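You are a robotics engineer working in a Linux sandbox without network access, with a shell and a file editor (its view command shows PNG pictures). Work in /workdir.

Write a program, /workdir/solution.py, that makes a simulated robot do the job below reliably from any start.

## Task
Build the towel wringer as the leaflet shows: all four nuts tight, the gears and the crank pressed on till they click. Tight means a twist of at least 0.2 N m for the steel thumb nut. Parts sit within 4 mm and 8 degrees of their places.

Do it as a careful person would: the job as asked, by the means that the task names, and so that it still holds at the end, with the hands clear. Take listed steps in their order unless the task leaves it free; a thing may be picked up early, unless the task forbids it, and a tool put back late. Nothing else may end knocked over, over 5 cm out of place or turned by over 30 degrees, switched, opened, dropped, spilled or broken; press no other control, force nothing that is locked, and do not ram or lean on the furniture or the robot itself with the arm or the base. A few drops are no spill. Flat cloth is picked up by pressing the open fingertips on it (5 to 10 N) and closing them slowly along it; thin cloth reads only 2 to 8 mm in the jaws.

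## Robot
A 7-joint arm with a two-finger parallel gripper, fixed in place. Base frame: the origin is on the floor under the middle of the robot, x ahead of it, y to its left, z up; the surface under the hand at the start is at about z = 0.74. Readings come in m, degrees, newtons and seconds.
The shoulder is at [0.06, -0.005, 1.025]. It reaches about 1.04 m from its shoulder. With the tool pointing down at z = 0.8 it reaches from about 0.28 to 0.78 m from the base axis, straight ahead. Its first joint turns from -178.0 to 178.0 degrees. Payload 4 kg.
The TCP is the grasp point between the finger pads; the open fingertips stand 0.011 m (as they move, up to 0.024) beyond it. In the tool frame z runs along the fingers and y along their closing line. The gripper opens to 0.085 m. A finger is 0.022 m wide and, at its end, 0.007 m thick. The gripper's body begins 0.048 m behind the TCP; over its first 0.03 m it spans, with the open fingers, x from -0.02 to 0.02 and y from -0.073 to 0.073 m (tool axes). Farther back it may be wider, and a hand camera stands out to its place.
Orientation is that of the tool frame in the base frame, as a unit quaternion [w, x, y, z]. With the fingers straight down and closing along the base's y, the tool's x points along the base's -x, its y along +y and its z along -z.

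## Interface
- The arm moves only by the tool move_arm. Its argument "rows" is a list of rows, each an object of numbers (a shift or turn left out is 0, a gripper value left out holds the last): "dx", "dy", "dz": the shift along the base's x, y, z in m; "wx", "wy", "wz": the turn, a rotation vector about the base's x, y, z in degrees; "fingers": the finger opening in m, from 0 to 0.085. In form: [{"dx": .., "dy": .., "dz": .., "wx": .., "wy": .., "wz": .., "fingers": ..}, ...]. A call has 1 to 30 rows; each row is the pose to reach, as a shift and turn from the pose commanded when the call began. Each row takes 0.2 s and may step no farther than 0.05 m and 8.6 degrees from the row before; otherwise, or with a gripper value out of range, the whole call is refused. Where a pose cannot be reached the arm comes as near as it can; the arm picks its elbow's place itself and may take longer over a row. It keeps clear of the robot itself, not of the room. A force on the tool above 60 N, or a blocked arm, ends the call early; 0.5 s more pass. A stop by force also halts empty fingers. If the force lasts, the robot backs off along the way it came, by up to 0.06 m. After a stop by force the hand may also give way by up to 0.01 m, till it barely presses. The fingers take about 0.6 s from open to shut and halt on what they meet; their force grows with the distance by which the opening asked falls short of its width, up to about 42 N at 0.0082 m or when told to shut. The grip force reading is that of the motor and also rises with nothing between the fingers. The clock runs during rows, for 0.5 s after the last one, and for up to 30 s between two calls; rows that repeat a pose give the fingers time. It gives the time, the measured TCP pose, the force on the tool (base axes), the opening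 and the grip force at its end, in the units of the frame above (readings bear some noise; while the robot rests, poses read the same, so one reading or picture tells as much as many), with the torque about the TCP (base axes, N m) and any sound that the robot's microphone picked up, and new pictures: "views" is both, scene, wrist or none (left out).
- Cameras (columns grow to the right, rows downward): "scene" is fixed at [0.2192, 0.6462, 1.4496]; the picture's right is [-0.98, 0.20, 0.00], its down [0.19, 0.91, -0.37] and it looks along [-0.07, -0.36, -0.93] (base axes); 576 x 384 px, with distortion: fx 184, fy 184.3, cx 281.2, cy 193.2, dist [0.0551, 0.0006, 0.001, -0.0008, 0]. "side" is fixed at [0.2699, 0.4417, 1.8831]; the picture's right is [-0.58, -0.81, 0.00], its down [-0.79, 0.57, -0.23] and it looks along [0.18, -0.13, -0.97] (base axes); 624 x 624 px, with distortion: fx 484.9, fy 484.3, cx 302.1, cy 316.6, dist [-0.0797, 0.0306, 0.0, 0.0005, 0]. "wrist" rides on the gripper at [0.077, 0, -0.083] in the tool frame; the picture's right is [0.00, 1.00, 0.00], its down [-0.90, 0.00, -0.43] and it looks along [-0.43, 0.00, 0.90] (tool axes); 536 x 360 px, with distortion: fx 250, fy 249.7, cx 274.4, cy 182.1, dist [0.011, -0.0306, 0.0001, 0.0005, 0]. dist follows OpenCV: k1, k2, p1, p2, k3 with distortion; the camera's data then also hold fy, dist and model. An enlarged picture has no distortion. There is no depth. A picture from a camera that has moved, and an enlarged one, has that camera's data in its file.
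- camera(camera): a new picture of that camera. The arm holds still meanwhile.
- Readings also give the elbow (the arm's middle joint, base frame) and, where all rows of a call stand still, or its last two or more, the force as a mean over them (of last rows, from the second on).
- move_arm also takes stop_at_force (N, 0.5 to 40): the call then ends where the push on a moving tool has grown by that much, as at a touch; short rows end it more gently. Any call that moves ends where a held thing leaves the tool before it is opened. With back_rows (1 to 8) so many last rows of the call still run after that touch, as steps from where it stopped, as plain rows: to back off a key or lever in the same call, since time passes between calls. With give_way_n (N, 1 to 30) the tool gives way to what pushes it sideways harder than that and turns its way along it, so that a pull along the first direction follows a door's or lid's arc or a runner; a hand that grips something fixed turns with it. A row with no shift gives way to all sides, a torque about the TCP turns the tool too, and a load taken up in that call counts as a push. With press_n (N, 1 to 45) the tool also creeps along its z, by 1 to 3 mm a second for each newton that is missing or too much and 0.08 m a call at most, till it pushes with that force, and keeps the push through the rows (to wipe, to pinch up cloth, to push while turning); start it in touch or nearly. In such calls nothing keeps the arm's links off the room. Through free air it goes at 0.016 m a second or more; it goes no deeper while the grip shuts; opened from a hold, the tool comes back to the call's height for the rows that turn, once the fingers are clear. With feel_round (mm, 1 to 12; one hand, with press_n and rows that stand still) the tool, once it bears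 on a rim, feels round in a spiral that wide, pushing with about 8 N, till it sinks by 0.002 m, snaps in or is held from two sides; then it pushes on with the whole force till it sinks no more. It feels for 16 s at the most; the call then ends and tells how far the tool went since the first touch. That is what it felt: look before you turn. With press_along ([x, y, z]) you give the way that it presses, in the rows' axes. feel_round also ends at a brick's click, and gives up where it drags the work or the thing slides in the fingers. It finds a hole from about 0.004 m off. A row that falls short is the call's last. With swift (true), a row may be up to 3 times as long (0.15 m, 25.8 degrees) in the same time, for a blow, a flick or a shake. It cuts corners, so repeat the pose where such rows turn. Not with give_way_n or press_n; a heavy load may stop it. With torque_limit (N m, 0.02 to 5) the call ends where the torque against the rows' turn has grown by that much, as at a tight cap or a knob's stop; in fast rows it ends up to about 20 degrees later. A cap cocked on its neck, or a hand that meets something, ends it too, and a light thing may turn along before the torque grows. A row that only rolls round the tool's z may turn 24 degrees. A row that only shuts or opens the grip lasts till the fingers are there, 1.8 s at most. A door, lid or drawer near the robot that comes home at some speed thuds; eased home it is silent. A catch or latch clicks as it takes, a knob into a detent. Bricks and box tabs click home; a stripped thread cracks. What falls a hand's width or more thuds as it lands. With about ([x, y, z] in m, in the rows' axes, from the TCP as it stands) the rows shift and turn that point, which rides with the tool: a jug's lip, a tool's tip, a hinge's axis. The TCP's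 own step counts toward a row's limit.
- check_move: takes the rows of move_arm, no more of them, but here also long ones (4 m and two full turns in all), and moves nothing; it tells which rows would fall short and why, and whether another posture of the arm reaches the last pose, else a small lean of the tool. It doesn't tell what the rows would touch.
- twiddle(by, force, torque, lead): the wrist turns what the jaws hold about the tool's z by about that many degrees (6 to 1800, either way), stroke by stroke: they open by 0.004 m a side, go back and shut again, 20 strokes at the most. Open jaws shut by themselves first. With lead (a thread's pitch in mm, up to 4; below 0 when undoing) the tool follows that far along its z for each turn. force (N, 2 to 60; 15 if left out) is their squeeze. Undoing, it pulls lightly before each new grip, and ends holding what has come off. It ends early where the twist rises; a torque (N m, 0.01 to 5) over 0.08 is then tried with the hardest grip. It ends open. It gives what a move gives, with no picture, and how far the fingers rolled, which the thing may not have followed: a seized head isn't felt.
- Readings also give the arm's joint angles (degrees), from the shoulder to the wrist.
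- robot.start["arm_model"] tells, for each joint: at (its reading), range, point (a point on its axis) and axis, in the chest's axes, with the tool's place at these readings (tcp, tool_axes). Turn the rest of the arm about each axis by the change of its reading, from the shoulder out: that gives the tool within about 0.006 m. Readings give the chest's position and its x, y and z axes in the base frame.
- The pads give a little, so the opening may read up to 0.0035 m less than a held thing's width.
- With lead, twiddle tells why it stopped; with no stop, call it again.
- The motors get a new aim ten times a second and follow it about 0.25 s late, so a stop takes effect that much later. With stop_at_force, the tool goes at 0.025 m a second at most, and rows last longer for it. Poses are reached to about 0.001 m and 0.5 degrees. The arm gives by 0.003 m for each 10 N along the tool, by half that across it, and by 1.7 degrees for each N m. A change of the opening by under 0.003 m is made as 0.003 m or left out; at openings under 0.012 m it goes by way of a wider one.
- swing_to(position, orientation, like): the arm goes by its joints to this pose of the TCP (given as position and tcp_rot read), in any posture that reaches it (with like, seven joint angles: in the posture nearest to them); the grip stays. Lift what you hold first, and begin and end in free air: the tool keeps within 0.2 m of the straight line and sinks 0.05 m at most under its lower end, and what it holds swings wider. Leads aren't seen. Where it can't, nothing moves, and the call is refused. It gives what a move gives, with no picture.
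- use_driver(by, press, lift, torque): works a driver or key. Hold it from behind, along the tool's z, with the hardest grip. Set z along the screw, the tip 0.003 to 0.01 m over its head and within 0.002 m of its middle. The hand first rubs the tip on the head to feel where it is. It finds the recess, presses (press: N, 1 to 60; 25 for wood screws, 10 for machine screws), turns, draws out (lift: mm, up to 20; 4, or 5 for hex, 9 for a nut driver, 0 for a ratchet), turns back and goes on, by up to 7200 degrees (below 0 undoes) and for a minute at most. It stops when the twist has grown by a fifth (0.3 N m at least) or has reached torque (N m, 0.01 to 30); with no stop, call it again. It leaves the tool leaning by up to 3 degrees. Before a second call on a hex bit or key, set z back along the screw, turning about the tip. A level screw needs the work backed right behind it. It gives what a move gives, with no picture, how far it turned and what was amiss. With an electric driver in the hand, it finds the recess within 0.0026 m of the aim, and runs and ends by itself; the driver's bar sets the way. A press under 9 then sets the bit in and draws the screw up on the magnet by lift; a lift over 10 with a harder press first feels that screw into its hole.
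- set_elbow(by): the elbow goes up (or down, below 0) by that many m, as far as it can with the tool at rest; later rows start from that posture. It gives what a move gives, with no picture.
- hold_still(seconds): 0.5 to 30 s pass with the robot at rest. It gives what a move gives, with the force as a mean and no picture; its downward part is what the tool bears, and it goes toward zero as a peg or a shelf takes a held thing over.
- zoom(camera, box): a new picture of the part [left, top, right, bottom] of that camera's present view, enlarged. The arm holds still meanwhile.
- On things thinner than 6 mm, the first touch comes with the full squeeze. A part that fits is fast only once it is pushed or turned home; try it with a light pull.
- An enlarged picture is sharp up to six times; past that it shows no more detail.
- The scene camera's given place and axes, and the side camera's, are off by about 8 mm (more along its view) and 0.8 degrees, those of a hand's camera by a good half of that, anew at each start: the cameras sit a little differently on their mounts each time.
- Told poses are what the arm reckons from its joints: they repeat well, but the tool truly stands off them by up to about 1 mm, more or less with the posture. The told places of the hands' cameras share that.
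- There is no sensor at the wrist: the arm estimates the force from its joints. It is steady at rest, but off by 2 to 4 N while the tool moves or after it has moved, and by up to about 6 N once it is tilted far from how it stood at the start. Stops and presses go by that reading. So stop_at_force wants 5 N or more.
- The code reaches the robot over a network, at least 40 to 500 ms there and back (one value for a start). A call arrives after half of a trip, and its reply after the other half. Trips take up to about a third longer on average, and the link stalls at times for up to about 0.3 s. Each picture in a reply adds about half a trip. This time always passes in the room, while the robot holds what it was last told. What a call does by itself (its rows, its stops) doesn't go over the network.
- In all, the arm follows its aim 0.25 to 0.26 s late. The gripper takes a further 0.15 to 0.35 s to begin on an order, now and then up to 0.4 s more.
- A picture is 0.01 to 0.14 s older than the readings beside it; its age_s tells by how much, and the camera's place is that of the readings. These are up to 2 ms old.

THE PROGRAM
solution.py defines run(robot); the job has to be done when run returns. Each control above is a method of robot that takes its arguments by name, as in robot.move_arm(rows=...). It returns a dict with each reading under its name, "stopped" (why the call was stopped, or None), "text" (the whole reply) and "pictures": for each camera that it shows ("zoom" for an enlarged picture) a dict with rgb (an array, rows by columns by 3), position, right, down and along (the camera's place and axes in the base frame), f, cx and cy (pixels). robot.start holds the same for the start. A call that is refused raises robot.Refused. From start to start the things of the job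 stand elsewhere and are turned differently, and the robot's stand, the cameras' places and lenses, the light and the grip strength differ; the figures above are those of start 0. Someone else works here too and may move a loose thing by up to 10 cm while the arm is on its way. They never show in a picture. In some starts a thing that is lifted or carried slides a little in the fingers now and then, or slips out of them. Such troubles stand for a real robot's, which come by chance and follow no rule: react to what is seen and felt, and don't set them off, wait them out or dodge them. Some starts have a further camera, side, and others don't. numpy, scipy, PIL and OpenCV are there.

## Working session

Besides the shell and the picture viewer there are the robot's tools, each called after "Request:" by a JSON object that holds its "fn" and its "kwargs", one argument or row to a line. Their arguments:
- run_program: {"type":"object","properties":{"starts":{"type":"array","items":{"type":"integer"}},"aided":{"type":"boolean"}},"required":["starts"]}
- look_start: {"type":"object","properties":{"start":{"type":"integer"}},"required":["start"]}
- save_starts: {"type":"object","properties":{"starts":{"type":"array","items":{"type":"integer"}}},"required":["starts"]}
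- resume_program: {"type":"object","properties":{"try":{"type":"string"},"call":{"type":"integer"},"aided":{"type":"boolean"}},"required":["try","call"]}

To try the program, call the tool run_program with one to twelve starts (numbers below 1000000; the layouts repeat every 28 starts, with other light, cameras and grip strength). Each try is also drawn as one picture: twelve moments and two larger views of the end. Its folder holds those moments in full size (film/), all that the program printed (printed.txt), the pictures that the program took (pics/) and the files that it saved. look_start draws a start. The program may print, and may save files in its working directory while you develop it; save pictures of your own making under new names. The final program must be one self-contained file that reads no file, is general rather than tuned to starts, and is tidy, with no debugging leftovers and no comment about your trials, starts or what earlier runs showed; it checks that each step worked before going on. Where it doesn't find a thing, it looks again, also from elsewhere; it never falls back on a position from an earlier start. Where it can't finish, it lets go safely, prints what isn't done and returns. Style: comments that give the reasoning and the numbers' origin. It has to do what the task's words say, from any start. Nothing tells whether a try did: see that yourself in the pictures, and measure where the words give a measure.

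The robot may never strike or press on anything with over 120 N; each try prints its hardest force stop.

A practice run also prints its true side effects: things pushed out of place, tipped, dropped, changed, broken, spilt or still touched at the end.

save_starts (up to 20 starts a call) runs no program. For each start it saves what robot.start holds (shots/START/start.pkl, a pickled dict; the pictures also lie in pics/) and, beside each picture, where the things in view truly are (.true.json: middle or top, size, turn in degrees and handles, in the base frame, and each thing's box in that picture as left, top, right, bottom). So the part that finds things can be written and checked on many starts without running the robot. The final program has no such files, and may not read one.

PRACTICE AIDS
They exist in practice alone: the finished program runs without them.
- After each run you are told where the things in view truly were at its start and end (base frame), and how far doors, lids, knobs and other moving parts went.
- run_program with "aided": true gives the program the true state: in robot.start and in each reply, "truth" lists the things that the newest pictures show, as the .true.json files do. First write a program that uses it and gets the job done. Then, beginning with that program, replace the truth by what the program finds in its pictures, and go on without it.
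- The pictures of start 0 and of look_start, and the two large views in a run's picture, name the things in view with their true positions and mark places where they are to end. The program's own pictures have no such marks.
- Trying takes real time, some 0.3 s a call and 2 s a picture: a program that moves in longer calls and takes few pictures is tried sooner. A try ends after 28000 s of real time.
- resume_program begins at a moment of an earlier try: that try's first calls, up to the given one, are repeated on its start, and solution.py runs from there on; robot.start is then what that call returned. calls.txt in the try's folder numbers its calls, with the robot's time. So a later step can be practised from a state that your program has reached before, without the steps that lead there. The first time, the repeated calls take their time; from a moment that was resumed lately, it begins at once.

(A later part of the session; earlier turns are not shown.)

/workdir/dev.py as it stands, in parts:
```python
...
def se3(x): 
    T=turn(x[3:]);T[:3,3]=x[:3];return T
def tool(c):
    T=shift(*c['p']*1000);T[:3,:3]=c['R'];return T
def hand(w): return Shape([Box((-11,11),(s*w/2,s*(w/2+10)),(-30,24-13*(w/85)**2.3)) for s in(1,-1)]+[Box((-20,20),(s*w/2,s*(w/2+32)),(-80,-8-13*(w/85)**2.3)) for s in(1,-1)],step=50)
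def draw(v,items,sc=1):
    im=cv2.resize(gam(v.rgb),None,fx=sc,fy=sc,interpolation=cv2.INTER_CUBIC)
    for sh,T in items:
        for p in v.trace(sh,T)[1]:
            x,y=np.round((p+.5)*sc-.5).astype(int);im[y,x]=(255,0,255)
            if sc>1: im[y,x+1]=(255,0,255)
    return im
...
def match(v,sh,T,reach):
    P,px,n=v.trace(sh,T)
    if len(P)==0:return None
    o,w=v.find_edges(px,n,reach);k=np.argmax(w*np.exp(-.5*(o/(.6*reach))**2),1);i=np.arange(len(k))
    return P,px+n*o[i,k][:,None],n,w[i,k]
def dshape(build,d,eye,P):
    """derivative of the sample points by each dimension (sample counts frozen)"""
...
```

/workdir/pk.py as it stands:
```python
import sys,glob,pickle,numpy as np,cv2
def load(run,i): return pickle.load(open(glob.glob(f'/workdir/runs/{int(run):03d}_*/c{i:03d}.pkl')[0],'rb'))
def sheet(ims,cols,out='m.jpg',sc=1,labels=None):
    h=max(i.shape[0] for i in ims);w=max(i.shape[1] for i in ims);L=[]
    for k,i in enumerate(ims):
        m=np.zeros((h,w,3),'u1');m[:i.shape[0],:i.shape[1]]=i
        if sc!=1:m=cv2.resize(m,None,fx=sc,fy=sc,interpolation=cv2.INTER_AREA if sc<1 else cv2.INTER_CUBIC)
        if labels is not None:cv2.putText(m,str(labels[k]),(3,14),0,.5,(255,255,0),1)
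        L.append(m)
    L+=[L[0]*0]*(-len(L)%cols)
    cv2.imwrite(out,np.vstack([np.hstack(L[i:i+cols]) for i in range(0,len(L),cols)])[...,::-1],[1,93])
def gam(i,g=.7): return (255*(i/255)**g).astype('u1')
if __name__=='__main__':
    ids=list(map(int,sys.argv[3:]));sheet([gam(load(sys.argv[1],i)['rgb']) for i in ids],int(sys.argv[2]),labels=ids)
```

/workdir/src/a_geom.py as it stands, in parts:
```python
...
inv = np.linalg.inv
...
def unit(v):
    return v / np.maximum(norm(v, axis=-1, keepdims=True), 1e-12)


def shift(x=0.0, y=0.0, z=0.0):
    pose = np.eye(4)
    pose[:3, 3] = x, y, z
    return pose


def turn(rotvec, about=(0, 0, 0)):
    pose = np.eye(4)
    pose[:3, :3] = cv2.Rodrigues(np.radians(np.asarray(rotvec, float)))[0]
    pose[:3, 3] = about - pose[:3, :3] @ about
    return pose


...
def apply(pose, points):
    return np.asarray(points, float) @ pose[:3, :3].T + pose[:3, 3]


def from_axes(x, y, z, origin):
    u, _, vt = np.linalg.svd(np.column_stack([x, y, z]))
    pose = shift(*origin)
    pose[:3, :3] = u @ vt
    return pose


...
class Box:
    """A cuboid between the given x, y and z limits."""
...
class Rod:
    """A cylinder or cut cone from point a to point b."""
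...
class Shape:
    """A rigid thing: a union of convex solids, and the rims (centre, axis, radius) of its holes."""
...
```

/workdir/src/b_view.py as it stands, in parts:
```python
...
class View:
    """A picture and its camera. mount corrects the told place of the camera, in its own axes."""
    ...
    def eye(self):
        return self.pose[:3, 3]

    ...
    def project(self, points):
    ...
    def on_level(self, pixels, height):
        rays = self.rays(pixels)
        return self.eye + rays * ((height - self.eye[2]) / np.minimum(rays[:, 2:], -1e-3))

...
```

```bash
cd /workdir; python - <<'E'
from dev import *
D=np.load(glob.glob('runs/007*/D.npy')[0]);P=(D[:,:3]-[.5,.1,1.08])*1e4
R=Rotation.from_quat(D[:,[4,5,6,3]]);W=(R*Rotation.from_matrix(turn(Z*20)[:3,:3]@np.diag([1,-1,-1])).inv()).as_rotvec(degrees=True)*10
A=np.round(np.c_[P,W]).astype(int)
for k in range(6):
    print('axis',k)
    for j in range(6):
        a=A[k*50:k*50+50,j]
        print(' ',j,*(a if np.ptp(a)>1 else ['const',a[0]]))
for s in (slice(300,330),slice(330,360)):
  for j in range(6):print(' ',j,*A[s,j])
E
```

```text
axis 0
  0 -3 -3 -3 -3 -3 6 6 6 6 6 6 6 6 21 20 20 20 20 20 20 20 20 20 20 20 20 27 26 26 34 33 33 33 29 30 30 19 19 19 19 19 19 19 19 19 19 19 19 12 12
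  1 -1 -1 -1 -1 -1 1 0 0 0 0 0 0 0 0 0 0 0 0 0 0 0 0 0 0 0 0 7 6 6 0 0 0 0 6 5 5 -2 -2 -2 -2 -2 -2 -2 -2 -2 -2 -2 -2 -3 -3
  2 3 3 3 3 3 0 1 1 1 1 0 1 1 -2 0 0 -1 0 0 0 0 -1 -1 0 0 -1 2 3 3 1 2 2 2 1 2 2 0 -1 0 0 0 0 0 0 0 0 0 0 -1 -1
  3 const -1
  4 const 0
  5 const -1
axis 1
  0 12 12 12 12 12 3 4 4 4 8 8 8 8 8 8 8 11 11 11 11 11 11 11 11 11 11 11 11 11 11 11 11 11 11 11 11 11 11 11 11 11 11 11 11 11 7 8 8 8 8
  1 -3 -3 -3 -3 -3 5 5 5 5 7 7 7 7 7 7 7 22 21 21 21 21 21 21 21 21 21 21 21 21 21 21 21 21 21 21 21 21 21 21 21 21 21 21 21 21 16 18 17 18 17
  2 -1 -1 -1 -1 -1 0 -1 0 0 3 2 2 2 2 2 2 1 2 2 2 2 2 2 2 2 2 2 2 2 2 2 2 2 2 2 2 2 2 2 2 2 2 2 2 2 0 -2 -1 -1 -2
  3 const -1
  4 const 0
  5 const -1
axis 2
  0 8 8 8 8 8 16 16 16 16 16 16 16 16 16 16 16 16 16 16 16 16 16 16 16 16 16 16 16 16 16 16 16 16 16 16 16 16 18 18 18 18 18 18 18 18 18 18 16 16 16
  1 18 18 18 17 18 9 9 9 9 9 9 9 9 9 9 9 10 10 10 10 10 10 10 10 10 10 11 11 11 11 11 11 11 11 11 11 11 10 10 10 11 10 10 10 10 10 10 11 11 11
  2 -2 -1 -2 -1 -2 10 11 10 10 11 11 10 11 11 11 11 19 18 18 18 18 18 18 18 18 18 29 28 29 29 28 28 28 29 29 28 28 19 20 19 20 20 20 20 20 19 20 9 10 10
  3 const -1
  4 const 0
  5 const -1
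axis 3
  0 16 16 16 16 16 16 17 17 17 17 13 14 14 14 14 14 14 14 14 16 15 15 15 15 15 12 14 14 14 14 14 14 14 14 14 14 14 14 15 15 15 15 15 15 11 12 12 12 12 12
  1 11 11 11 11 11 11 11 11 11 11 9 9 9 9 9 9 9 9 9 8 9 9 9 9 9 8 8 8 8 8 8 8 8 8 8 8 8 8 9 9 9 9 9 9 12 11 12 11 12 11
  2 10 10 10 10 10 10 10 10 10 10 9 10 10 10 10 10 10 10 10 10 10 10 10 10 10 11 10 10 10 10 10 10 10 10 10 10 10 10 10 11 10 11 11 10 10 10 10 10 10 10
  3 -1 -1 -1 -1 -1 -1 3 3 3 3 7 7 7 7 7 7 7 7 7 10 10 10 10 10 10 13 13 13 13 13 13 13 13 13 13 13 13 13 10 10 10 10 10 10 7 7 7 7 7 7
  4 0 0 0 0 0 0 2 2 2 2 -1 -1 -1 -1 -1 -1 -1 -1 -1 2 2 2 2 2 2 -1 -1 -1 -1 -1 -1 -1 -1 -1 -1 -1 -1 -1 2 2 2 2 2 2 -1 -1 -1 -1 -1 -1
  5 const -1
axis 4
  0 12 12 12 13 12 13 13 13 13 13 13 13 13 13 13 13 11 11 11 11 11 11 11 11 11 11 12 12 12 13 13 13 13 13 11 12 12 11 11 11 11 11 11 11 11 11 11 11 9 9
  1 12 12 12 13 12 12 12 12 12 12 11 12 12 12 12 12 12 12 12 12 12 12 12 12 12 12 11 11 12 12 12 12 12 12 11 11 12 13 12 12 12 12 12 12 12 12 12 12 11 11
  2 10 10 10 9 10 10 10 10 10 10 10 10 10 10 10 10 9 10 10 10 10 10 10 10 10 10 10 10 10 10 10 10 10 10 10 10 10 10 10 10 10 10 10 10 10 10 10 10 11 11
  3 7 7 7 3 3 3 3 3 3 3 7 7 7 7 7 7 4 4 4 4 4 4 4 4 4 4 8 8 8 5 5 5 5 5 8 8 8 4 4 4 4 4 4 4 4 4 4 7 7 7
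  4 -1 -1 -1 2 2 2 2 2 2 2 6 6 6 6 6 6 10 10 10 10 10 10 10 10 10 10 12 12 12 17 17 17 17 17 13 13 13 10 10 10 10 10 10 10 10 10 10 6 6 6
  5 const -1
axis 5
  0 const 9
  1 const 11
  2 const 11
  3 const 7
  4 const 6
  5 0 0 0 0 0 5 5 5 5 5 5 5 5 5 5 10 10 10 10 10 10 10 10 10 10 16 16 16 16 16 16 16 16 16 16 16 16 9 10 10 10 10 10 10 10 10 10 5 5 5
  0 8 8 4 6 4 5 4 6 5 4 4 5 2 7 9 8 6 7 5 8 5 9 3 6 4 5 3 4 9 11
  1 12 11 12 12 10 8 11 8 11 11 10 12 11 10 10 13 11 13 12 11 9 10 10 10 8 9 8 11 11 14
  2 111 11 114 11 109 13 114 9 107 11 115 9 116 12 113 12 111 11 109 8 113 12 108 8 109 11 113 5 112 8
  3 7 7 7 7 7 7 7 7 7 7 7 7 7 7 7 7 7 7 7 7 7 7 7 7 7 7 7 7 7 7
  4 6 6 6 6 6 6 6 6 6 6 6 6 6 6 6 6 6 6 6 6 6 6 6 6 6 6 6 6 6 6
  5 5 5 5 5 5 5 5 5 5 5 5 5 5 5 5 5 5 5 5 5 5 5 5 5 5 5 5 5 5 5
  0 10 10 10 9 12 11 9 12 12 12 9 11 11 11 10 12 11 11 11 11 9 10 12 12 12 11 9 11 10 10
  1 13 14 12 12 14 13 15 15 15 14 16 15 15 14 16 16 15 16 15 13 15 12 14 16 15 16 18 16 15 17
  2 -3 -13 -23 -36 -45 -53 -62 -75 -75 -91 -98 -109 -119 -128 -138 -147 -160 -170 -181 -190 -201 -212 -221 -230 -239 -249 -261 -271 -280 -291
  3 7 7 7 7 7 7 7 7 7 7 7 7 7 7 7 7 7 7 7 7 7 7 7 7 7 7 7 7 7 7
  4 6 6 6 6 6 6 6 6 6 6 6 6 6 6 6 6 6 6 6 6 6 6 6 6 6 6 6 6 6 6
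  5 5 5 5 5 5 5 5 5 5 5 5 5 5 5 5 5 5 5 5 5 5 5 5 5 5 5 5 5 5 5
```

View /workdir/m.jpg

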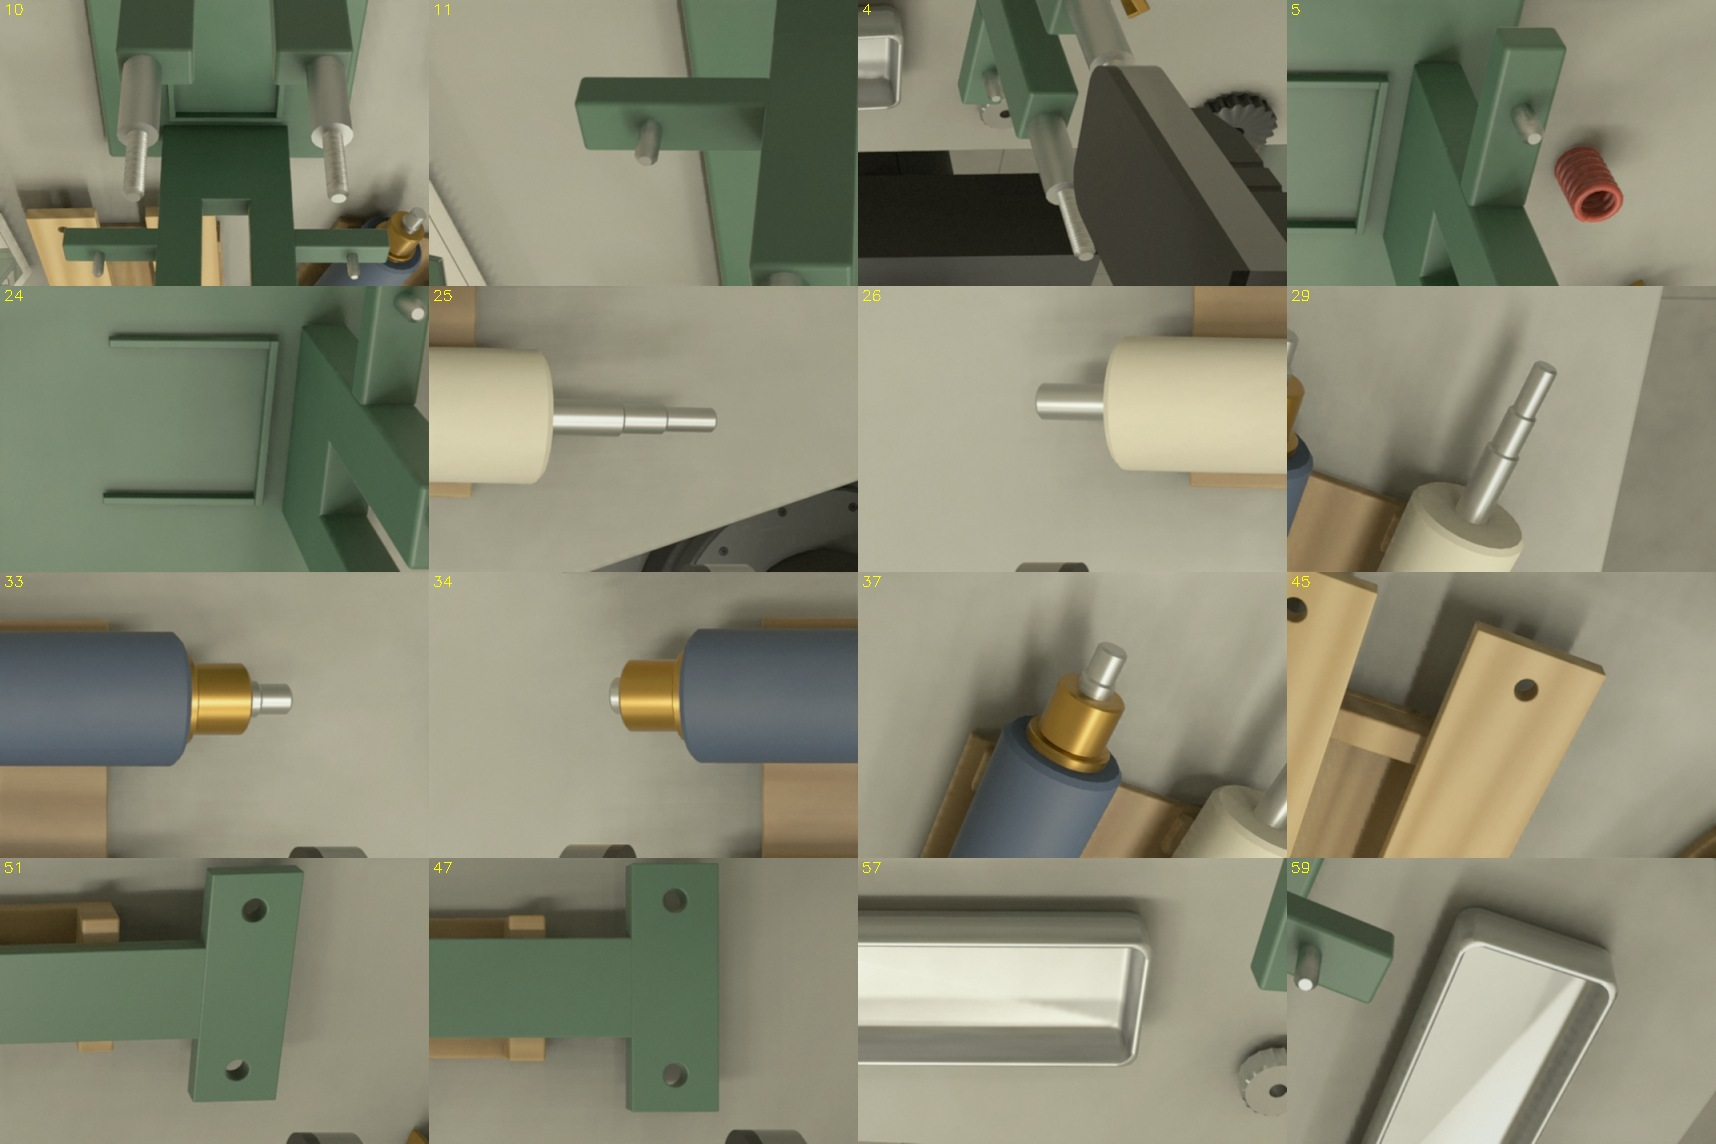

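```bash
cd /workdir; cat >> dev.py <<'E'
def dimfit(build,d,C,T0,mount,sched,freemount=False,sig=(5,5,.01,.01,.01,5),fixed=(),pv=.25):
    V=[View(c,np.eye(4)) for c in C];K=list(d);keys=[tuple(np.round(c['p'],2)) for c in C];U=sorted(set(keys));G=[U.index(k) for k in keys]
    for v,c in zip(V,C):v.blockers=[(hand(c['width']*1000),tool(c),4)]
    x=np.zeros(12+6*len(U));x[:6]=mount;x0=x.copy()
    S=np.r_[[10 if freemount else 1e-3]*6,sig,np.tile([pv,pv,pv,pv/5,pv/5,pv/5],len(U))]
    def setp(x):
        for i,v in zip(G,V):v.pose=v.told@se3(x[:6])@se3(x[12+6*i:18+6*i])
        return shift(*x[6:9])@turn(x[9:12],T0[:3,3])@T0
    for reach in sched:
        T=setp(x);sh=Shape(*build(d));M=[match(v,sh,T,int(np.ceil(reach*(.4 if v.focal[0]<700 else 1)))) for v in V]
        D=[dshape(build,d,apply(inv(T),v.eye),m[0]) if m else None for v,m in zip(V,M)]
        def res(y):
            T=setp(y);e=y[len(x):]
            return np.concatenate([np.sum((v.project(apply(T,m[0]+J@e))-m[1])*m[2],1)*np.sqrt(m[3]) for v,m,J in zip(V,M,D) if m]),np.r_[(y[:len(x)]-x0)/S*2,e*[100 if k in fixed else .5 for k in K]]
        y=np.r_[x,np.zeros(len(K))];r,p=res(y);f=np.r_[r,p];J=np.stack([(np.concatenate(res(y+1e-3*e))-f)/1e-3 for e in np.eye(len(y))],1)
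        for it in range(5):
            r,p=res(y);f=np.r_[r,p]
            w=np.r_[1/(1+(r/(reach/5))**2),np.ones(len(p))];y=y-np.linalg.solve(J.T@(J*w[:,None]),J.T@(w*f))
        x=y[:len(x)];d={k:d[k]+e for k,e in zip(K,y[len(x):])}
    T=setp(x);sh=Shape(*build(d));print(round(np.median(abs(r)),2),x[:6] if freemount else '',T[:3,3],x[9:12],' '.join(f'{k}={v:.1f}' for k,v in d.items()))
    return x[:6],[draw(v,[(sh,T)]) for v in V]
def G(d): return type('D',(),d)
E
cat > fitframe.py <<'E'
from dev import *
def build(d):
    g=G(d)
    S=[Box((-g.bx,g.bx2),(-g.by,g.by2),(0,g.bz))]
    for s in(1,-1):
        xs=(s*(g.ux-g.ut),s*(g.ux+g.ut))
        S+=[Box(xs,(-g.po,g.po),(1,g.fl)),Box((s*g.rx,s*(g.rx+g.rt)),(-g.ry-g.rt,g.ry+g.rt),(1,g.rz))]
        for t in(1,-1):
            a1=g.a1 if t>0 else g.a2
            S+=[Box(xs,(t*g.pi,t*g.po),(g.fl,g.pz)),Box(xs,(t*g.po,t*g.ay),(g.a0,a1)),
                Rod((s*g.ux,t*g.sy,g.pz),(s*g.ux,t*g.sy,g.sz),g.sr),Rod((s*g.ux,t*g.sy,g.sz),(s*g.ux,t*g.sy,g.tz-1.5),g.tr),Rod((s*g.ux,t*g.sy,g.tz-1.5),(s*g.ux,t*g.sy,g.tz),g.tr,g.tr2),
                Rod((s*g.ux,t*g.gy,a1),(s*g.ux,t*g.gy,g.gz-2),g.gr),Rod((s*g.ux,t*g.gy,g.gz-2),(s*g.ux,t*g.gy,g.gz),g.gr,g.gr2),Box((s*g.r0,s*g.rx),(t*g.ry,t*(g.ry+g.rt)),(1,g.rz))]
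    return S,[],2
d=dict(bx=125,bx2=125,by=70,by2=70,bz=10,ux=100,ut=8,po=35.5,pi=13,fl=64,pz=152,ay=85,a0=84,a1=94,a2=94,sy=28,sz=180,sr=6,tz=202,tr=3,tr2=2,gy=66,gz=108,gr=3,gr2=2,rx=82,rt=3,ry=29.5,rz=14,r0=25)
m5,_=dimfit(build,d,[load(5,i) for i in range(1,22,2)],shift(518.5,271,740)@turn(-86*Z),[-3.8,.6,-5,-.16,.27,.19],[10,7,5,5],True,sig=(5,5,1,.01,.01,5),fixed=('tz','rt'))
m6,I=dimfit(build,d,[load(6,i) for i in range(0,24,3)],shift(503,93,740)@turn(-92*Z),np.zeros(6),[30,25,20,15,10,7],True,fixed=list(d),pv=.05)
m6,I=dimfit(build,d,[load(6,i) for i in range(25)],shift(503,93,740)@turn(-92*Z),m6,[10,7,5,4,4],True,sig=(5,5,1,.01,.01,5),fixed=('tz',))
np.save('m56.npy',[m5,m6]);sheet([I[i] for i in(10,11,24)],3)
E
python fitframe.py
cat > fitparts.py <<'E'
from dev import *
m5,m6=np.load('m56.npy');O=[]
L=lambda r,a,b:[load(r,i) for i in range(a,b)]
sy=lambda a:(-a,a)
PM=(1,-1)
def lathe(prof): return [Rod(Z*a[0],Z*b[0],a[1],b[1]) for a,b in zip(prof,prof[1:]) if abs(a[0]-b[0])>.01]
def block(d):
    g=G(d);return [Box(sy(g.x),sy(g.y),(0,g.fl))]+[Box(sy(g.x),(t*g.i,t*g.y),(g.fl,g.h)) for t in PM]+[Box((s*g.fi,s*g.x),(t*g.y,t*g.fy),(0,g.h)) for s in PM for t in PM],[],1
S=[20,14,10,6,4,3]
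O+=dimfit(block,dict(x=11.5,y=12,fl=12,i=7,h=26,fi=9,fy=17),L(5,22,25),shift(567,-268,740)@turn(157*Z),m5,S,sig=(5,5,1,.01,.01,5))[1][1:2]
def saddle(d):
    g=G(d);return [Box(sy(g.x),sy(g.y),(g.z0,g.h))]+[Box((s*g.fi,s*g.x),(t*g.y,t*g.fy),(g.z0,g.h)) for s in PM for t in PM]+[Box(sy(g.lx),(t*8,t*g.ly),(0,g.z0)) for t in PM]+lathe([(g.h,g.r),(g.c,g.r),(g.t,g.r2)]),[],1
O+=dimfit(saddle,dict(x=11.5,y=12,z0=4,h=14,fi=9,fy=17,r=4.8,c=21,t=24,r2=3.3,lx=8,ly=12),L(5,25,28),shift(469,-231,740)@turn(-8*Z),m5,S,sig=(5,5,1,.01,.01,5),fixed=['t'])[1][1:3]
def gear(d):
    g=G(d);return [Rod(Z*0,Z*g.h,g.r)],[(Z*g.h,Z,g.i)],1
O+=dimfit(gear,dict(h=10,r=22,i=5.3),L(5,28,31),shift(378,114,740),m5,[30]+S,fixed=[])[1][1:2]
def nut(d):
    g=G(d);return lathe([(0,g.r2),(2,g.r),(g.c,g.r),(g.h,g.r2)]),[(Z*g.h,Z,g.i)],1
O+=dimfit(nut,dict(h=15,c=13,r=13,r2=12,i=3.2),L(5,31,34),shift(460,-55,740),m5,S)[1][:3:2]
def spring(d):
    g=G(d);return [Rod(Z*g.b,Z*g.h,g.r)],[(Z*g.h,Z,g.i)],1
O+=dimfit(spring,dict(b=1,h=25,r=8.5,i=5.7),L(5,34,37),shift(440,-183,740),m5,S)[1][1:2]
def lower(d):
    g=G(d);return lathe([(g.e0,g.r1),(-g.L,g.r1),(-g.L,g.R-2),(2-g.L,g.R),(g.L-2,g.R),(g.L,g.R-2),(g.L,g.r1),(g.e1,g.r1),(g.e1,g.r2),(g.e2,g.r2),(g.e2,g.r3),(g.e3,g.r3)]),[],1.5
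ax=turn(-109*Z)@turn(90*Y)
O+=dimfit(lower,dict(e0=-112,L=88,R=22,r1=6,e1=112,r2=5,e2=128,r3=4,e3=146),L(6,25,33),shift(350,385,768)@ax@shift(z=-17),m6,S,sig=(5,5,1,.3,.3,5))[1][4:5]
def upper(d):
    g=G(d);h=[(g.L-2,g.R),(g.L,g.R-2),(g.L,g.rf),(g.f,g.rf),(g.f,g.rb),(g.b,g.rb),(g.b,g.r1),(g.e1,g.r1)];return lathe([(-a,b) for a,b in h[::-1]]+h+[(g.e1,g.r2),(g.e2,g.r2)]),[],1.5
O+=dimfit(upper,dict(L=88,R=22,rf=15,f=91,rb=12,b=109,r1=6,e1=113,r2=5,e2=125),L(6,33,41),shift(429,367,768)@turn(-Z)@ax@shift(z=-6),m6,S,sig=(5,5,1,.3,.3,5))[1][4:5]
def board(d):
    g=G(d);return [Box(sy(g.x),sy(g.y),(0,g.h))],[((s*g.hx,g.hy,g.h),Z,g.r) for s in PM],1.5
O+=dimfit(board,dict(x=113,y=22,h=8,hx=100,hy=0,r=4),L(6,41,47),shift(537,370,758)@turn(-90*Z),m6,S,sig=(5,5,1,.01,.01,5))[1][4:5]
def bridge(d):
    g=G(d);return [Box(sy(g.i),sy(g.w),(0,g.h))]+[Box((s*g.i,s*g.x),sy(g.y),(0,g.h)) for s in PM],[((s*g.hx,t*g.hy,g.h),Z,g.r) for s in PM for t in PM],1.5
O+=dimfit(bridge,dict(x=114,y=40,h=8,hx=100,hy=28,r=4,i=86,w=16),L(6,47,55),shift(645,-269,758)@turn(-94*Z),m6,S,sig=(5,5,1,.01,.01,5))[1][2:3]
def pan(d):
    g=G(d);return [Box(sy(g.x-4),sy(g.y-4),(0,g.b))]+[Box(sy(g.x-4),(s*g.y,s*(g.y-g.t)),(0,g.h)) for s in PM]+[Box((s*g.x,s*(g.x-g.t)),sy(g.y-4),(0,g.h)) for s in PM],[],1.5
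O+=dimfit(pan,dict(x=80,y=27.5,h=22,t=1.5,b=1.5),L(6,55,63),shift(352,93,740)@turn(-87*Z),m6,S[1:],fixed=['b'])[1][2:3]
def crank(d):
    g=G(d);o=X*g.L;return [Rod(Z*0,Z*g.H,g.R),Box((8,g.L),sy(g.w),(g.a0,g.a1)),Rod(o+Z*g.a0,o+Z*g.a1,g.w),Rod(o+Z*g.a1,o+Z*g.h1,g.q0,g.q1),Rod(o+Z*g.h1,o+Z*g.h2,g.q1,g.q2),Rod(o+Z*g.h2,o+Z*g.h3,g.q2,g.q3)],[(Z*0,Z,g.r),(Z*g.H,Z,g.r)],1.5
v=View(load(5,37),se3(m5));a,b=v.on_level([[931-536,1291-1071],[765-536,1229-1071]],750);print(a,b)
T=from_axes(unit(b-a),Z,np.cross(unit(b-a),Z),a)
if (v.project(apply(T,Z*30))-v.project(a))[1]>0:T=T@turn(180*X)
O+=dimfit(crank,dict(L=60,H=16,R=10,w=7,a0=1,a1=7,h1=15,h2=45,h3=57,q0=7,q1=9,q2=9,q3=6.5,r=4.2),L(5,37,40),T,m5,[25]+S,sig=(5,5,1,2,2,5))[1]
sheet(O,4,'m1.jpg',.8)
E
python fitparts.py
```

```text
0.36 [-3.83  0.99 -6.52 -0.1   0.28  0.15] [518.68 271.04 741.42] [-0.    0.01  0.04] bx=125.6 bx2=125.6 by=70.5 by2=71.5 bz=8.2 ux=100.6 ut=7.6 po=35.6 pi=13.1 fl=63.2 pz=151.7 ay=85.0 a0=83.2 a1=93.3 a2=93.3 sy=28.2 sz=179.2 sr=5.9 tz=202.0 tr=2.6 tr2=2.0 gy=66.5 gz=108.0 gr=2.1 gr2=1.8 rx=83.5 rt=2.9 ry=29.0 rz=10.6 r0=25.0
0.38 [ -2.22   4.34 -11.5    0.05  -0.34  -0.13] [502.33  91.57 740.  ] [-0.   -0.01 -0.26] bx=124.9 bx2=125.0 by=70.0 by2=70.1 bz=10.0 ux=100.0 ut=7.6 po=35.5 pi=12.9 fl=64.0 pz=152.0 ay=84.9 a0=84.0 a1=94.0 a2=94.0 sy=28.0 sz=180.0 sr=5.9 tz=202.1 tr=2.6 tr2=2.0 gy=66.0 gz=108.0 gr=2.7 gr2=1.9 rx=82.1 rt=2.7 ry=29.2 rz=14.0 r0=25.0Traceback (most recent call last):
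  File "<string>", line 78, in edges
  File "<string>", line 118, in line
  File "/workdir/dev.py", line 33, in rnd
    return next(it)
StopIteration

The above exception was the direct cause of the following exception:

Traceback (most recent call last):
  File "/workdir/fitframe.py", line 17, in <module>
    m6,I=dimfit(build,d,[load(6,i) for i in range(25)],shift(503,93,740)@turn(-92*Z),m6,[10,7,5,4,4],True,sig=(5,5,1,.01,.01,5),fixed=('tz',))
         ~~~~~~^^^^^^^^^^^^^^^^^^^^^^^^^^^^^^^^^^^^^^^^^^^^^^^^^^^^^^^^^^^^^^^^^^^^^^^^^^^^^^^^^^^^^^^^^^^^^^^^^^^^^^^^^^^^^^^^^^^^^^^^^^^^^^^
  File "/workdir/dev.py", line 53, in dimfit
    D=[dshape(build,d,apply(inv(T),v.eye),m[0]) if m else None for v,m in zip(V,M)]
       ~~~~~~^^^^^^^^^^^^^^^^^^^^^^^^^^^^^^^^^^
  File "/workdir/dev.py", line 42, in dshape
    return np.stack([(pts({**d,k:d[k]+1e-3},rec)-A)[idx]/1e-3 for k in d],-1)
                      ~~~^^^^^^^^^^^^^^^^^^^^^^^
  File "/workdir/dev.py", line 37, in pts
    return np.vstack([e[0] for s in so for e in list(s.edges(st))+s.limbs(eye,st)]+[ring(*r,st/2)[0] for r in ri])
                                                ~~~~^^^^^^^^^^^^^
RuntimeError: generator raised StopIteration
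Traceback (most recent call last):
  File "/workdir/fitparts.py", line 2, in <module>
    m5,m6=np.load('m56.npy');O=[]
          ~~~~~~~^^^^^^^^^^^
FileNotFoundError: [Errno 2] No such file or directory: 'm56.npy'
```

View /workdir/m1.jpg

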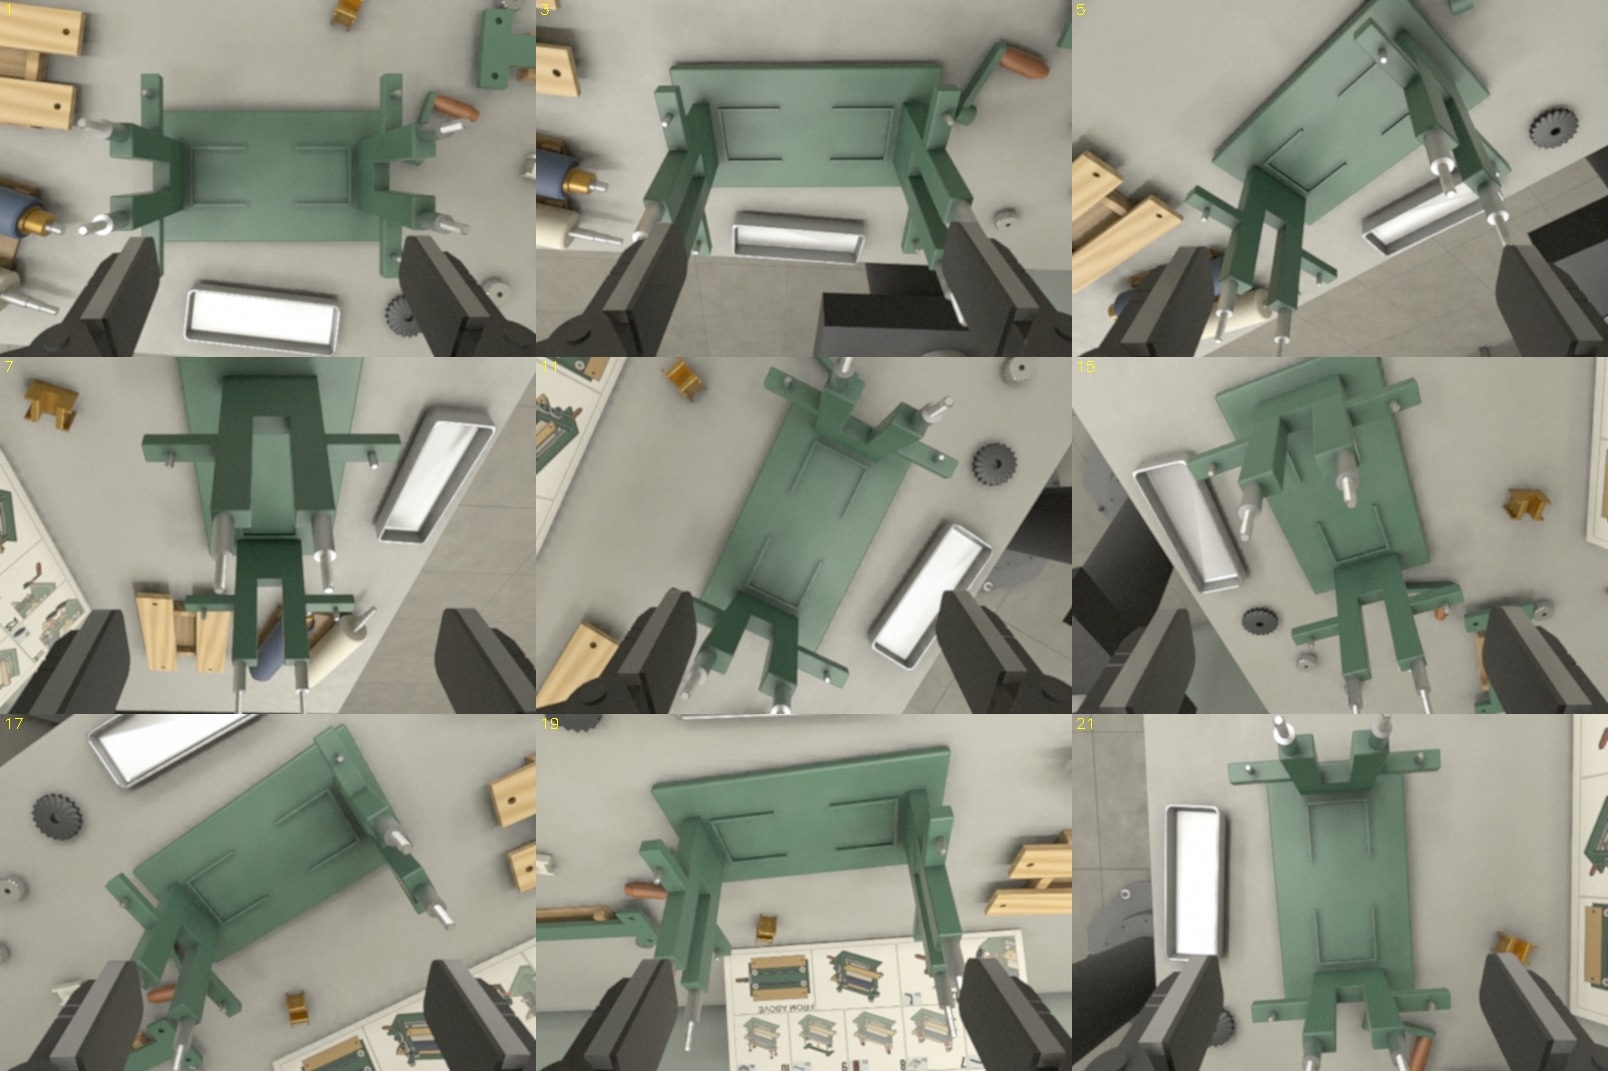

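```bash
cd /workdir; python - <<'E'
s=open('dev.py').read()
s=s.replace("d[k]+1e-3},rec)-A)[idx]/1e-3","d[k]+1e-7},rec)-A)[idx]/1e-7")
s=s.replace("x=np.zeros(12+6*len(U));x[:6]=mount;x0=x.copy()","x=np.zeros(15+6*len(U));x[:6]=mount[:6];x[-3:]=mount[6:];x0=x.copy();F0=[v.focal.copy() for v in V];C0=[v.middle.copy() for v in V]")
s=s.replace("pv/5],len(U))]","pv/5],len(U)),[3 if freemount>1 else 1e-3]*3]")
s=s.replace("        return shift(*x[6:9])@turn","        for v,f,c in zip(V,F0,C0):v.focal=f*(1+x[-3]/100);v.middle=c+x[-2:]*f/250\n        return shift(*x[6:9])@turn")
s=s.replace("x[:6] if freemount","np.r_[x[:6],x[-3:]] if freemount").replace("return x[:6],[draw","return np.r_[x[:6],x[-3:]],[draw")
s=s.replace("print(round(np.median(abs(r)),2),","print(round(np.median(abs(r)),2),x[12:-3].reshape(-1,6).std(0) if freemount else '',")
open('dev.py','w').write(s)
s=open('fitframe.py').read();s=s[:s.index('m5,_=')]+'''
fx=('bx','bx2','tz','rt','ux')
m6,I=dimfit(build,d,[load(6,i) for i in range(0,24,3)],shift(503,93,740)@turn(-92*Z),np.zeros(9),[30,25,20,15,10,7],True,fixed=list(d),pv=.05)
for fm in (1,2):
  m5,_=dimfit(build,d,[load(5,i) for i in range(1,22,2)],shift(518.5,271,740)@turn(-86*Z),[-3.8,.6,-5,-.16,.27,.19,0,0,0],[10,7,5,5],fm,sig=(5,5,1,.01,.01,5),fixed=fx)
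  m6,I=dimfit(build,d,[load(6,i) for i in range(25)],shift(502.3,91.6,740)@turn(-92.26*Z),m6,[14,10,7,5,4,4],fm,sig=(5,5,1,.01,.01,5),fixed=fx)
  np.save('m56_%d.npy'%fm,[m5,m6])
sheet([I[i] for i in(10,11,24)],3)
'''
open('fitframe.py','w').write(s)
E
python fitframe.py
```

```text
0.38 [0.06 0.05 0.01 0.01 0.01 0.  ] [ -2.2    4.35 -11.47   0.05  -0.34  -0.13   0.     0.     0.  ] [502.33  91.57 740.  ] [-0.   -0.01 -0.27] bx=124.9 bx2=125.0 by=70.0 by2=70.1 bz=10.0 ux=100.0 ut=7.6 po=35.5 pi=12.9 fl=64.0 pz=152.0 ay=84.9 a0=84.0 a1=94.0 a2=94.0 sy=28.0 sz=180.0 sr=5.9 tz=202.1 tr=2.6 tr2=2.0 gy=66.0 gz=108.0 gr=2.7 gr2=1.9 rx=82.1 rt=2.7 ry=29.2 rz=14.0 r0=25.0
0.4 [0.13 0.11 0.21 0.05 0.03 0.03] [-3.75  1.05 -4.38 -0.09  0.15  0.15  0.    0.    0.  ] [518.68 271.05 740.7 ] [0.   0.01 0.02] bx=125.0 bx2=125.0 by=70.1 by2=71.1 bz=9.0 ux=100.0 ut=7.6 po=35.4 pi=13.0 fl=63.9 pz=151.9 ay=84.5 a0=83.8 a1=93.9 a2=93.9 sy=28.1 sz=179.3 sr=5.9 tz=202.0 tr=2.6 tr2=2.0 gy=66.1 gz=108.4 gr=2.0 gr2=1.7 rx=82.9 rt=2.9 ry=29.1 rz=12.2 r0=24.9
0.49 [0.15 0.2  0.22 0.03 0.04 0.04] [ -1.12   4.83 -12.81   0.08  -0.55   0.15   0.     0.     0.  ] [502.23  91.4  740.77] [-0.01  0.   -0.25] bx=125.0 bx2=124.9 by=69.8 by2=69.6 bz=10.7 ux=100.1 ut=7.7 po=35.6 pi=12.8 fl=64.7 pz=152.5 ay=84.7 a0=84.1 a1=94.3 a2=94.7 sy=28.1 sz=180.0 sr=6.0 tz=202.0 tr=2.8 tr2=2.1 gy=66.2 gz=109.1 gr=2.0 gr2=1.6 rx=81.1 rt=2.6 ry=28.8 rz=14.7 r0=24.4
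0.4 [0.13 0.11 0.21 0.05 0.03 0.03] [-3.75  1.05 -4.38 -0.09  0.15  0.15  0.    0.    0.  ] [518.68 271.05 740.7 ] [0.   0.01 0.02] bx=125.0 bx2=125.0 by=70.1 by2=71.1 bz=9.0 ux=100.0 ut=7.6 po=35.4 pi=13.0 fl=63.9 pz=151.9 ay=84.5 a0=83.8 a1=93.9 a2=93.9 sy=28.1 sz=179.3 sr=5.9 tz=202.0 tr=2.6 tr2=2.0 gy=66.1 gz=108.4 gr=2.0 gr2=1.7 rx=82.9 rt=2.9 ry=29.1 rz=12.2 r0=24.9
0.52 [0.13 0.21 0.24 0.04 0.05 0.04] [ -1.02   5.01 -12.68   0.11  -0.55   0.2    0.     0.     0.  ] [502.19  91.38 740.91] [-0.    0.   -0.28] bx=125.0 bx2=124.9 by=69.7 by2=69.6 bz=10.6 ux=100.1 ut=7.7 po=35.5 pi=12.7 fl=64.6 pz=152.4 ay=84.7 a0=84.0 a1=94.2 a2=94.6 sy=28.0 sz=180.0 sr=6.0 tz=202.0 tr=2.7 tr2=2.1 gy=66.3 gz=108.8 gr=2.0 gr2=1.6 rx=81.3 rt=2.7 ry=28.8 rz=14.3 r0=24.2
```

View /workdir/m.jpg

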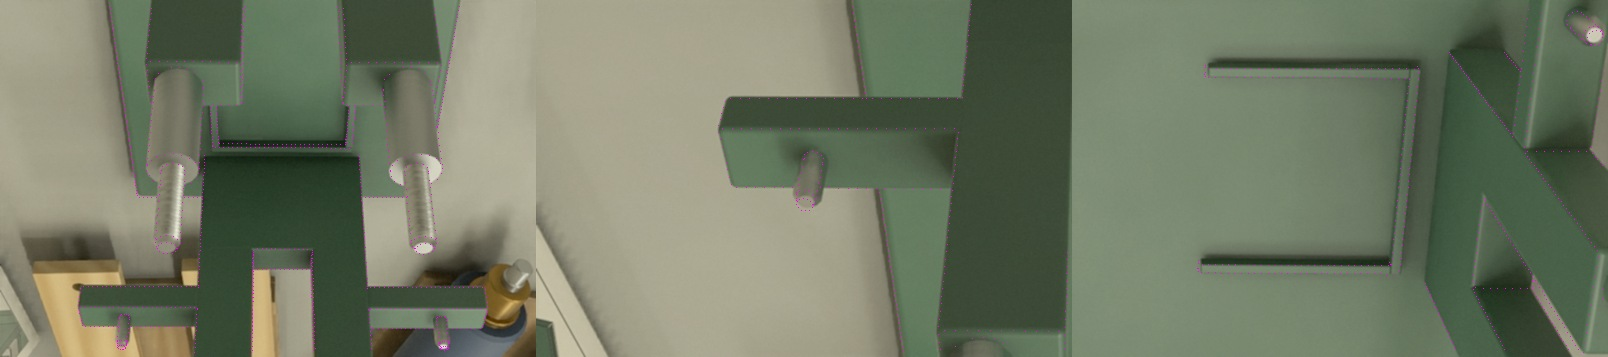

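```bash
cd /workdir; sed -i 's/T=setp(y);e=/T=setp(y[:len(x)]);e=/' dev.py; python fitframe.py | tail -4; sed -i 's/m56.npy/m56_1.npy/' fitparts.py; python fitparts.py
```

```text
0.37 [0.12 0.12 0.2  0.05 0.03 0.03] [-3.84  1.09 -4.56 -0.07  0.28  0.13  0.   -0.    0.  ] [518.66 271.04 741.02] [-0.    0.01  0.05] bx=125.0 bx2=125.0 by=70.1 by2=71.1 bz=8.6 ux=100.0 ut=7.6 po=35.4 pi=13.0 fl=63.5 pz=151.6 ay=84.6 a0=83.4 a1=93.5 a2=93.5 sy=28.1 sz=179.0 sr=5.9 tz=202.0 tr=2.6 tr2=1.9 gy=66.1 gz=108.0 gr=2.1 gr2=1.7 rx=83.0 rt=2.9 ry=28.8 rz=10.9 r0=24.9
0.37 [0.13 0.1  0.19 0.03 0.04 0.04] [ -1.83   4.64 -12.54   0.04  -0.39  -0.07   0.     0.    -0.  ] [502.33  91.55 740.65] [-0.    0.01 -0.07] bx=125.0 bx2=124.9 by=69.9 by2=69.7 bz=10.6 ux=100.2 ut=7.8 po=35.6 pi=12.8 fl=64.5 pz=152.7 ay=84.7 a0=84.0 a1=94.4 a2=94.5 sy=28.0 sz=179.9 sr=6.0 tz=202.0 tr=2.9 tr2=2.0 gy=66.1 gz=108.1 gr=2.8 gr2=1.6 rx=82.8 rt=2.7 ry=29.2 rz=10.2 r0=24.6
0.37 [0.13 0.12 0.2  0.05 0.03 0.03] [-3.86  1.18 -5.14 -0.12  0.22  0.13  0.18 -0.29  0.27] [518.66 271.05 741.13] [-0.    0.01  0.05] bx=125.0 bx2=125.0 by=70.1 by2=71.1 bz=8.5 ux=100.0 ut=7.6 po=35.4 pi=13.0 fl=63.3 pz=151.6 ay=84.5 a0=83.2 a1=93.4 a2=93.4 sy=28.1 sz=179.0 sr=5.9 tz=202.0 tr=2.6 tr2=1.9 gy=66.1 gz=107.9 gr=2.1 gr2=1.8 rx=83.0 rt=2.9 ry=28.8 rz=10.8 r0=24.9
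0.36 [0.13 0.1  0.18 0.04 0.04 0.03] [ -1.79   4.52 -11.68   0.05  -0.33  -0.06  -0.2    0.32  -0.11] [502.4   91.55 740.47] [-0.    0.01 -0.08] bx=125.0 bx2=124.9 by=70.0 by2=70.0 bz=10.4 ux=100.1 ut=7.8 po=35.5 pi=12.8 fl=64.6 pz=152.8 ay=84.7 a0=84.2 a1=94.6 a2=94.7 sy=28.0 sz=180.0 sr=6.0 tz=202.0 tr=2.9 tr2=2.0 gy=66.1 gz=108.2 gr=2.8 gr2=1.6 rx=82.8 rt=2.7 ry=29.2 rz=10.5 r0=24.6
0.42   [ 567.44 -268.07  740.54] [-0.   -0.    0.42] x=11.3 y=11.8 fl=11.6 i=6.7 h=25.8 fi=8.7 fy=16.9
0.23   [ 469.01 -230.76  740.28] [-0.    0.    0.18] x=11.4 y=12.0 z0=4.7 h=13.8 fi=8.7 fy=16.9 r=4.9 c=22.1 t=24.0 r2=3.5 lx=8.6 ly=11.8
0.34   [377.96 113.49 740.  ] [-0. -0.  0.] h=9.7 r=22.8 i=5.3
0.34   [459.18 -53.91 740.  ] [0. 0. 0.] h=13.0 c=13.0 r=12.4 r2=10.0 i=3.2
0.59   [ 440.13 -182.09  740.  ] [-0. -0. -0.] b=1.3 h=24.6 r=8.5 i=5.1
0.17   [355.64 397.77 768.28] [-0.13  0.04 -1.29] e0=-113.6 L=87.7 R=22.0 r1=5.9 e1=113.4 r2=5.0 e2=127.4 r3=4.0 e3=143.5
0.34   [430.78 370.85 768.  ] [-0.31  0.11 -0.24] L=88.5 R=22.0 rf=14.9 f=90.0 rb=11.6 b=109.1 r1=4.0 e1=112.0 r2=5.0 e2=124.2
0.15   [537.22 368.53 759.05] [ 0.   -0.   -0.09] x=113.0 y=21.9 h=7.9 hx=100.1 hy=-0.0 r=3.8
0.25   [ 643.64 -269.91  758.6 ] [-0.   -0.    0.17] x=114.1 y=39.8 h=8.1 hx=100.2 hy=28.0 r=3.9 i=86.4 w=15.9
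0.44   [351.17  92.77 740.  ] [ 0.   -0.01 -0.38] x=79.4 y=26.1 h=21.1 t=0.0 b=1.6Traceback (most recent call last):
  File "/workdir/fitparts.py", line 41, in <module>
    v=View(load(5,37),se3(m5));a,b=v.on_level([[931-536,1291-1071],[765-536,1229-1071]],750);print(a,b)
                      ~~~^^^^
  File "/workdir/dev.py", line 7, in se3
    T=turn(x[3:]);T[:3,3]=x[:3];return T
  File "<string>", line 29, in turn
cv2.error: OpenCV(4.12.0) /io/opencv/modules/calib3d/src/calibration_base.cpp:131: error: (-2:Unspecified error) in function 'void cv::Rodrigues(cv::InputArray, cv::OutputArray, cv::OutputArray)'
> Input matrix must be 1x3 or 3x1 for a rotation vector, or 3x3 for a rotation matrix:
>     '((srcSz == Size(3, 1) || srcSz == Size(1, 3)) && srccn == 1) || (srcSz == Size(1, 1) && srccn == 3) || (srcSz == Size(3, 3) && srccn == 1)'
> where
>     'srcSz' is [1 x 6]
```

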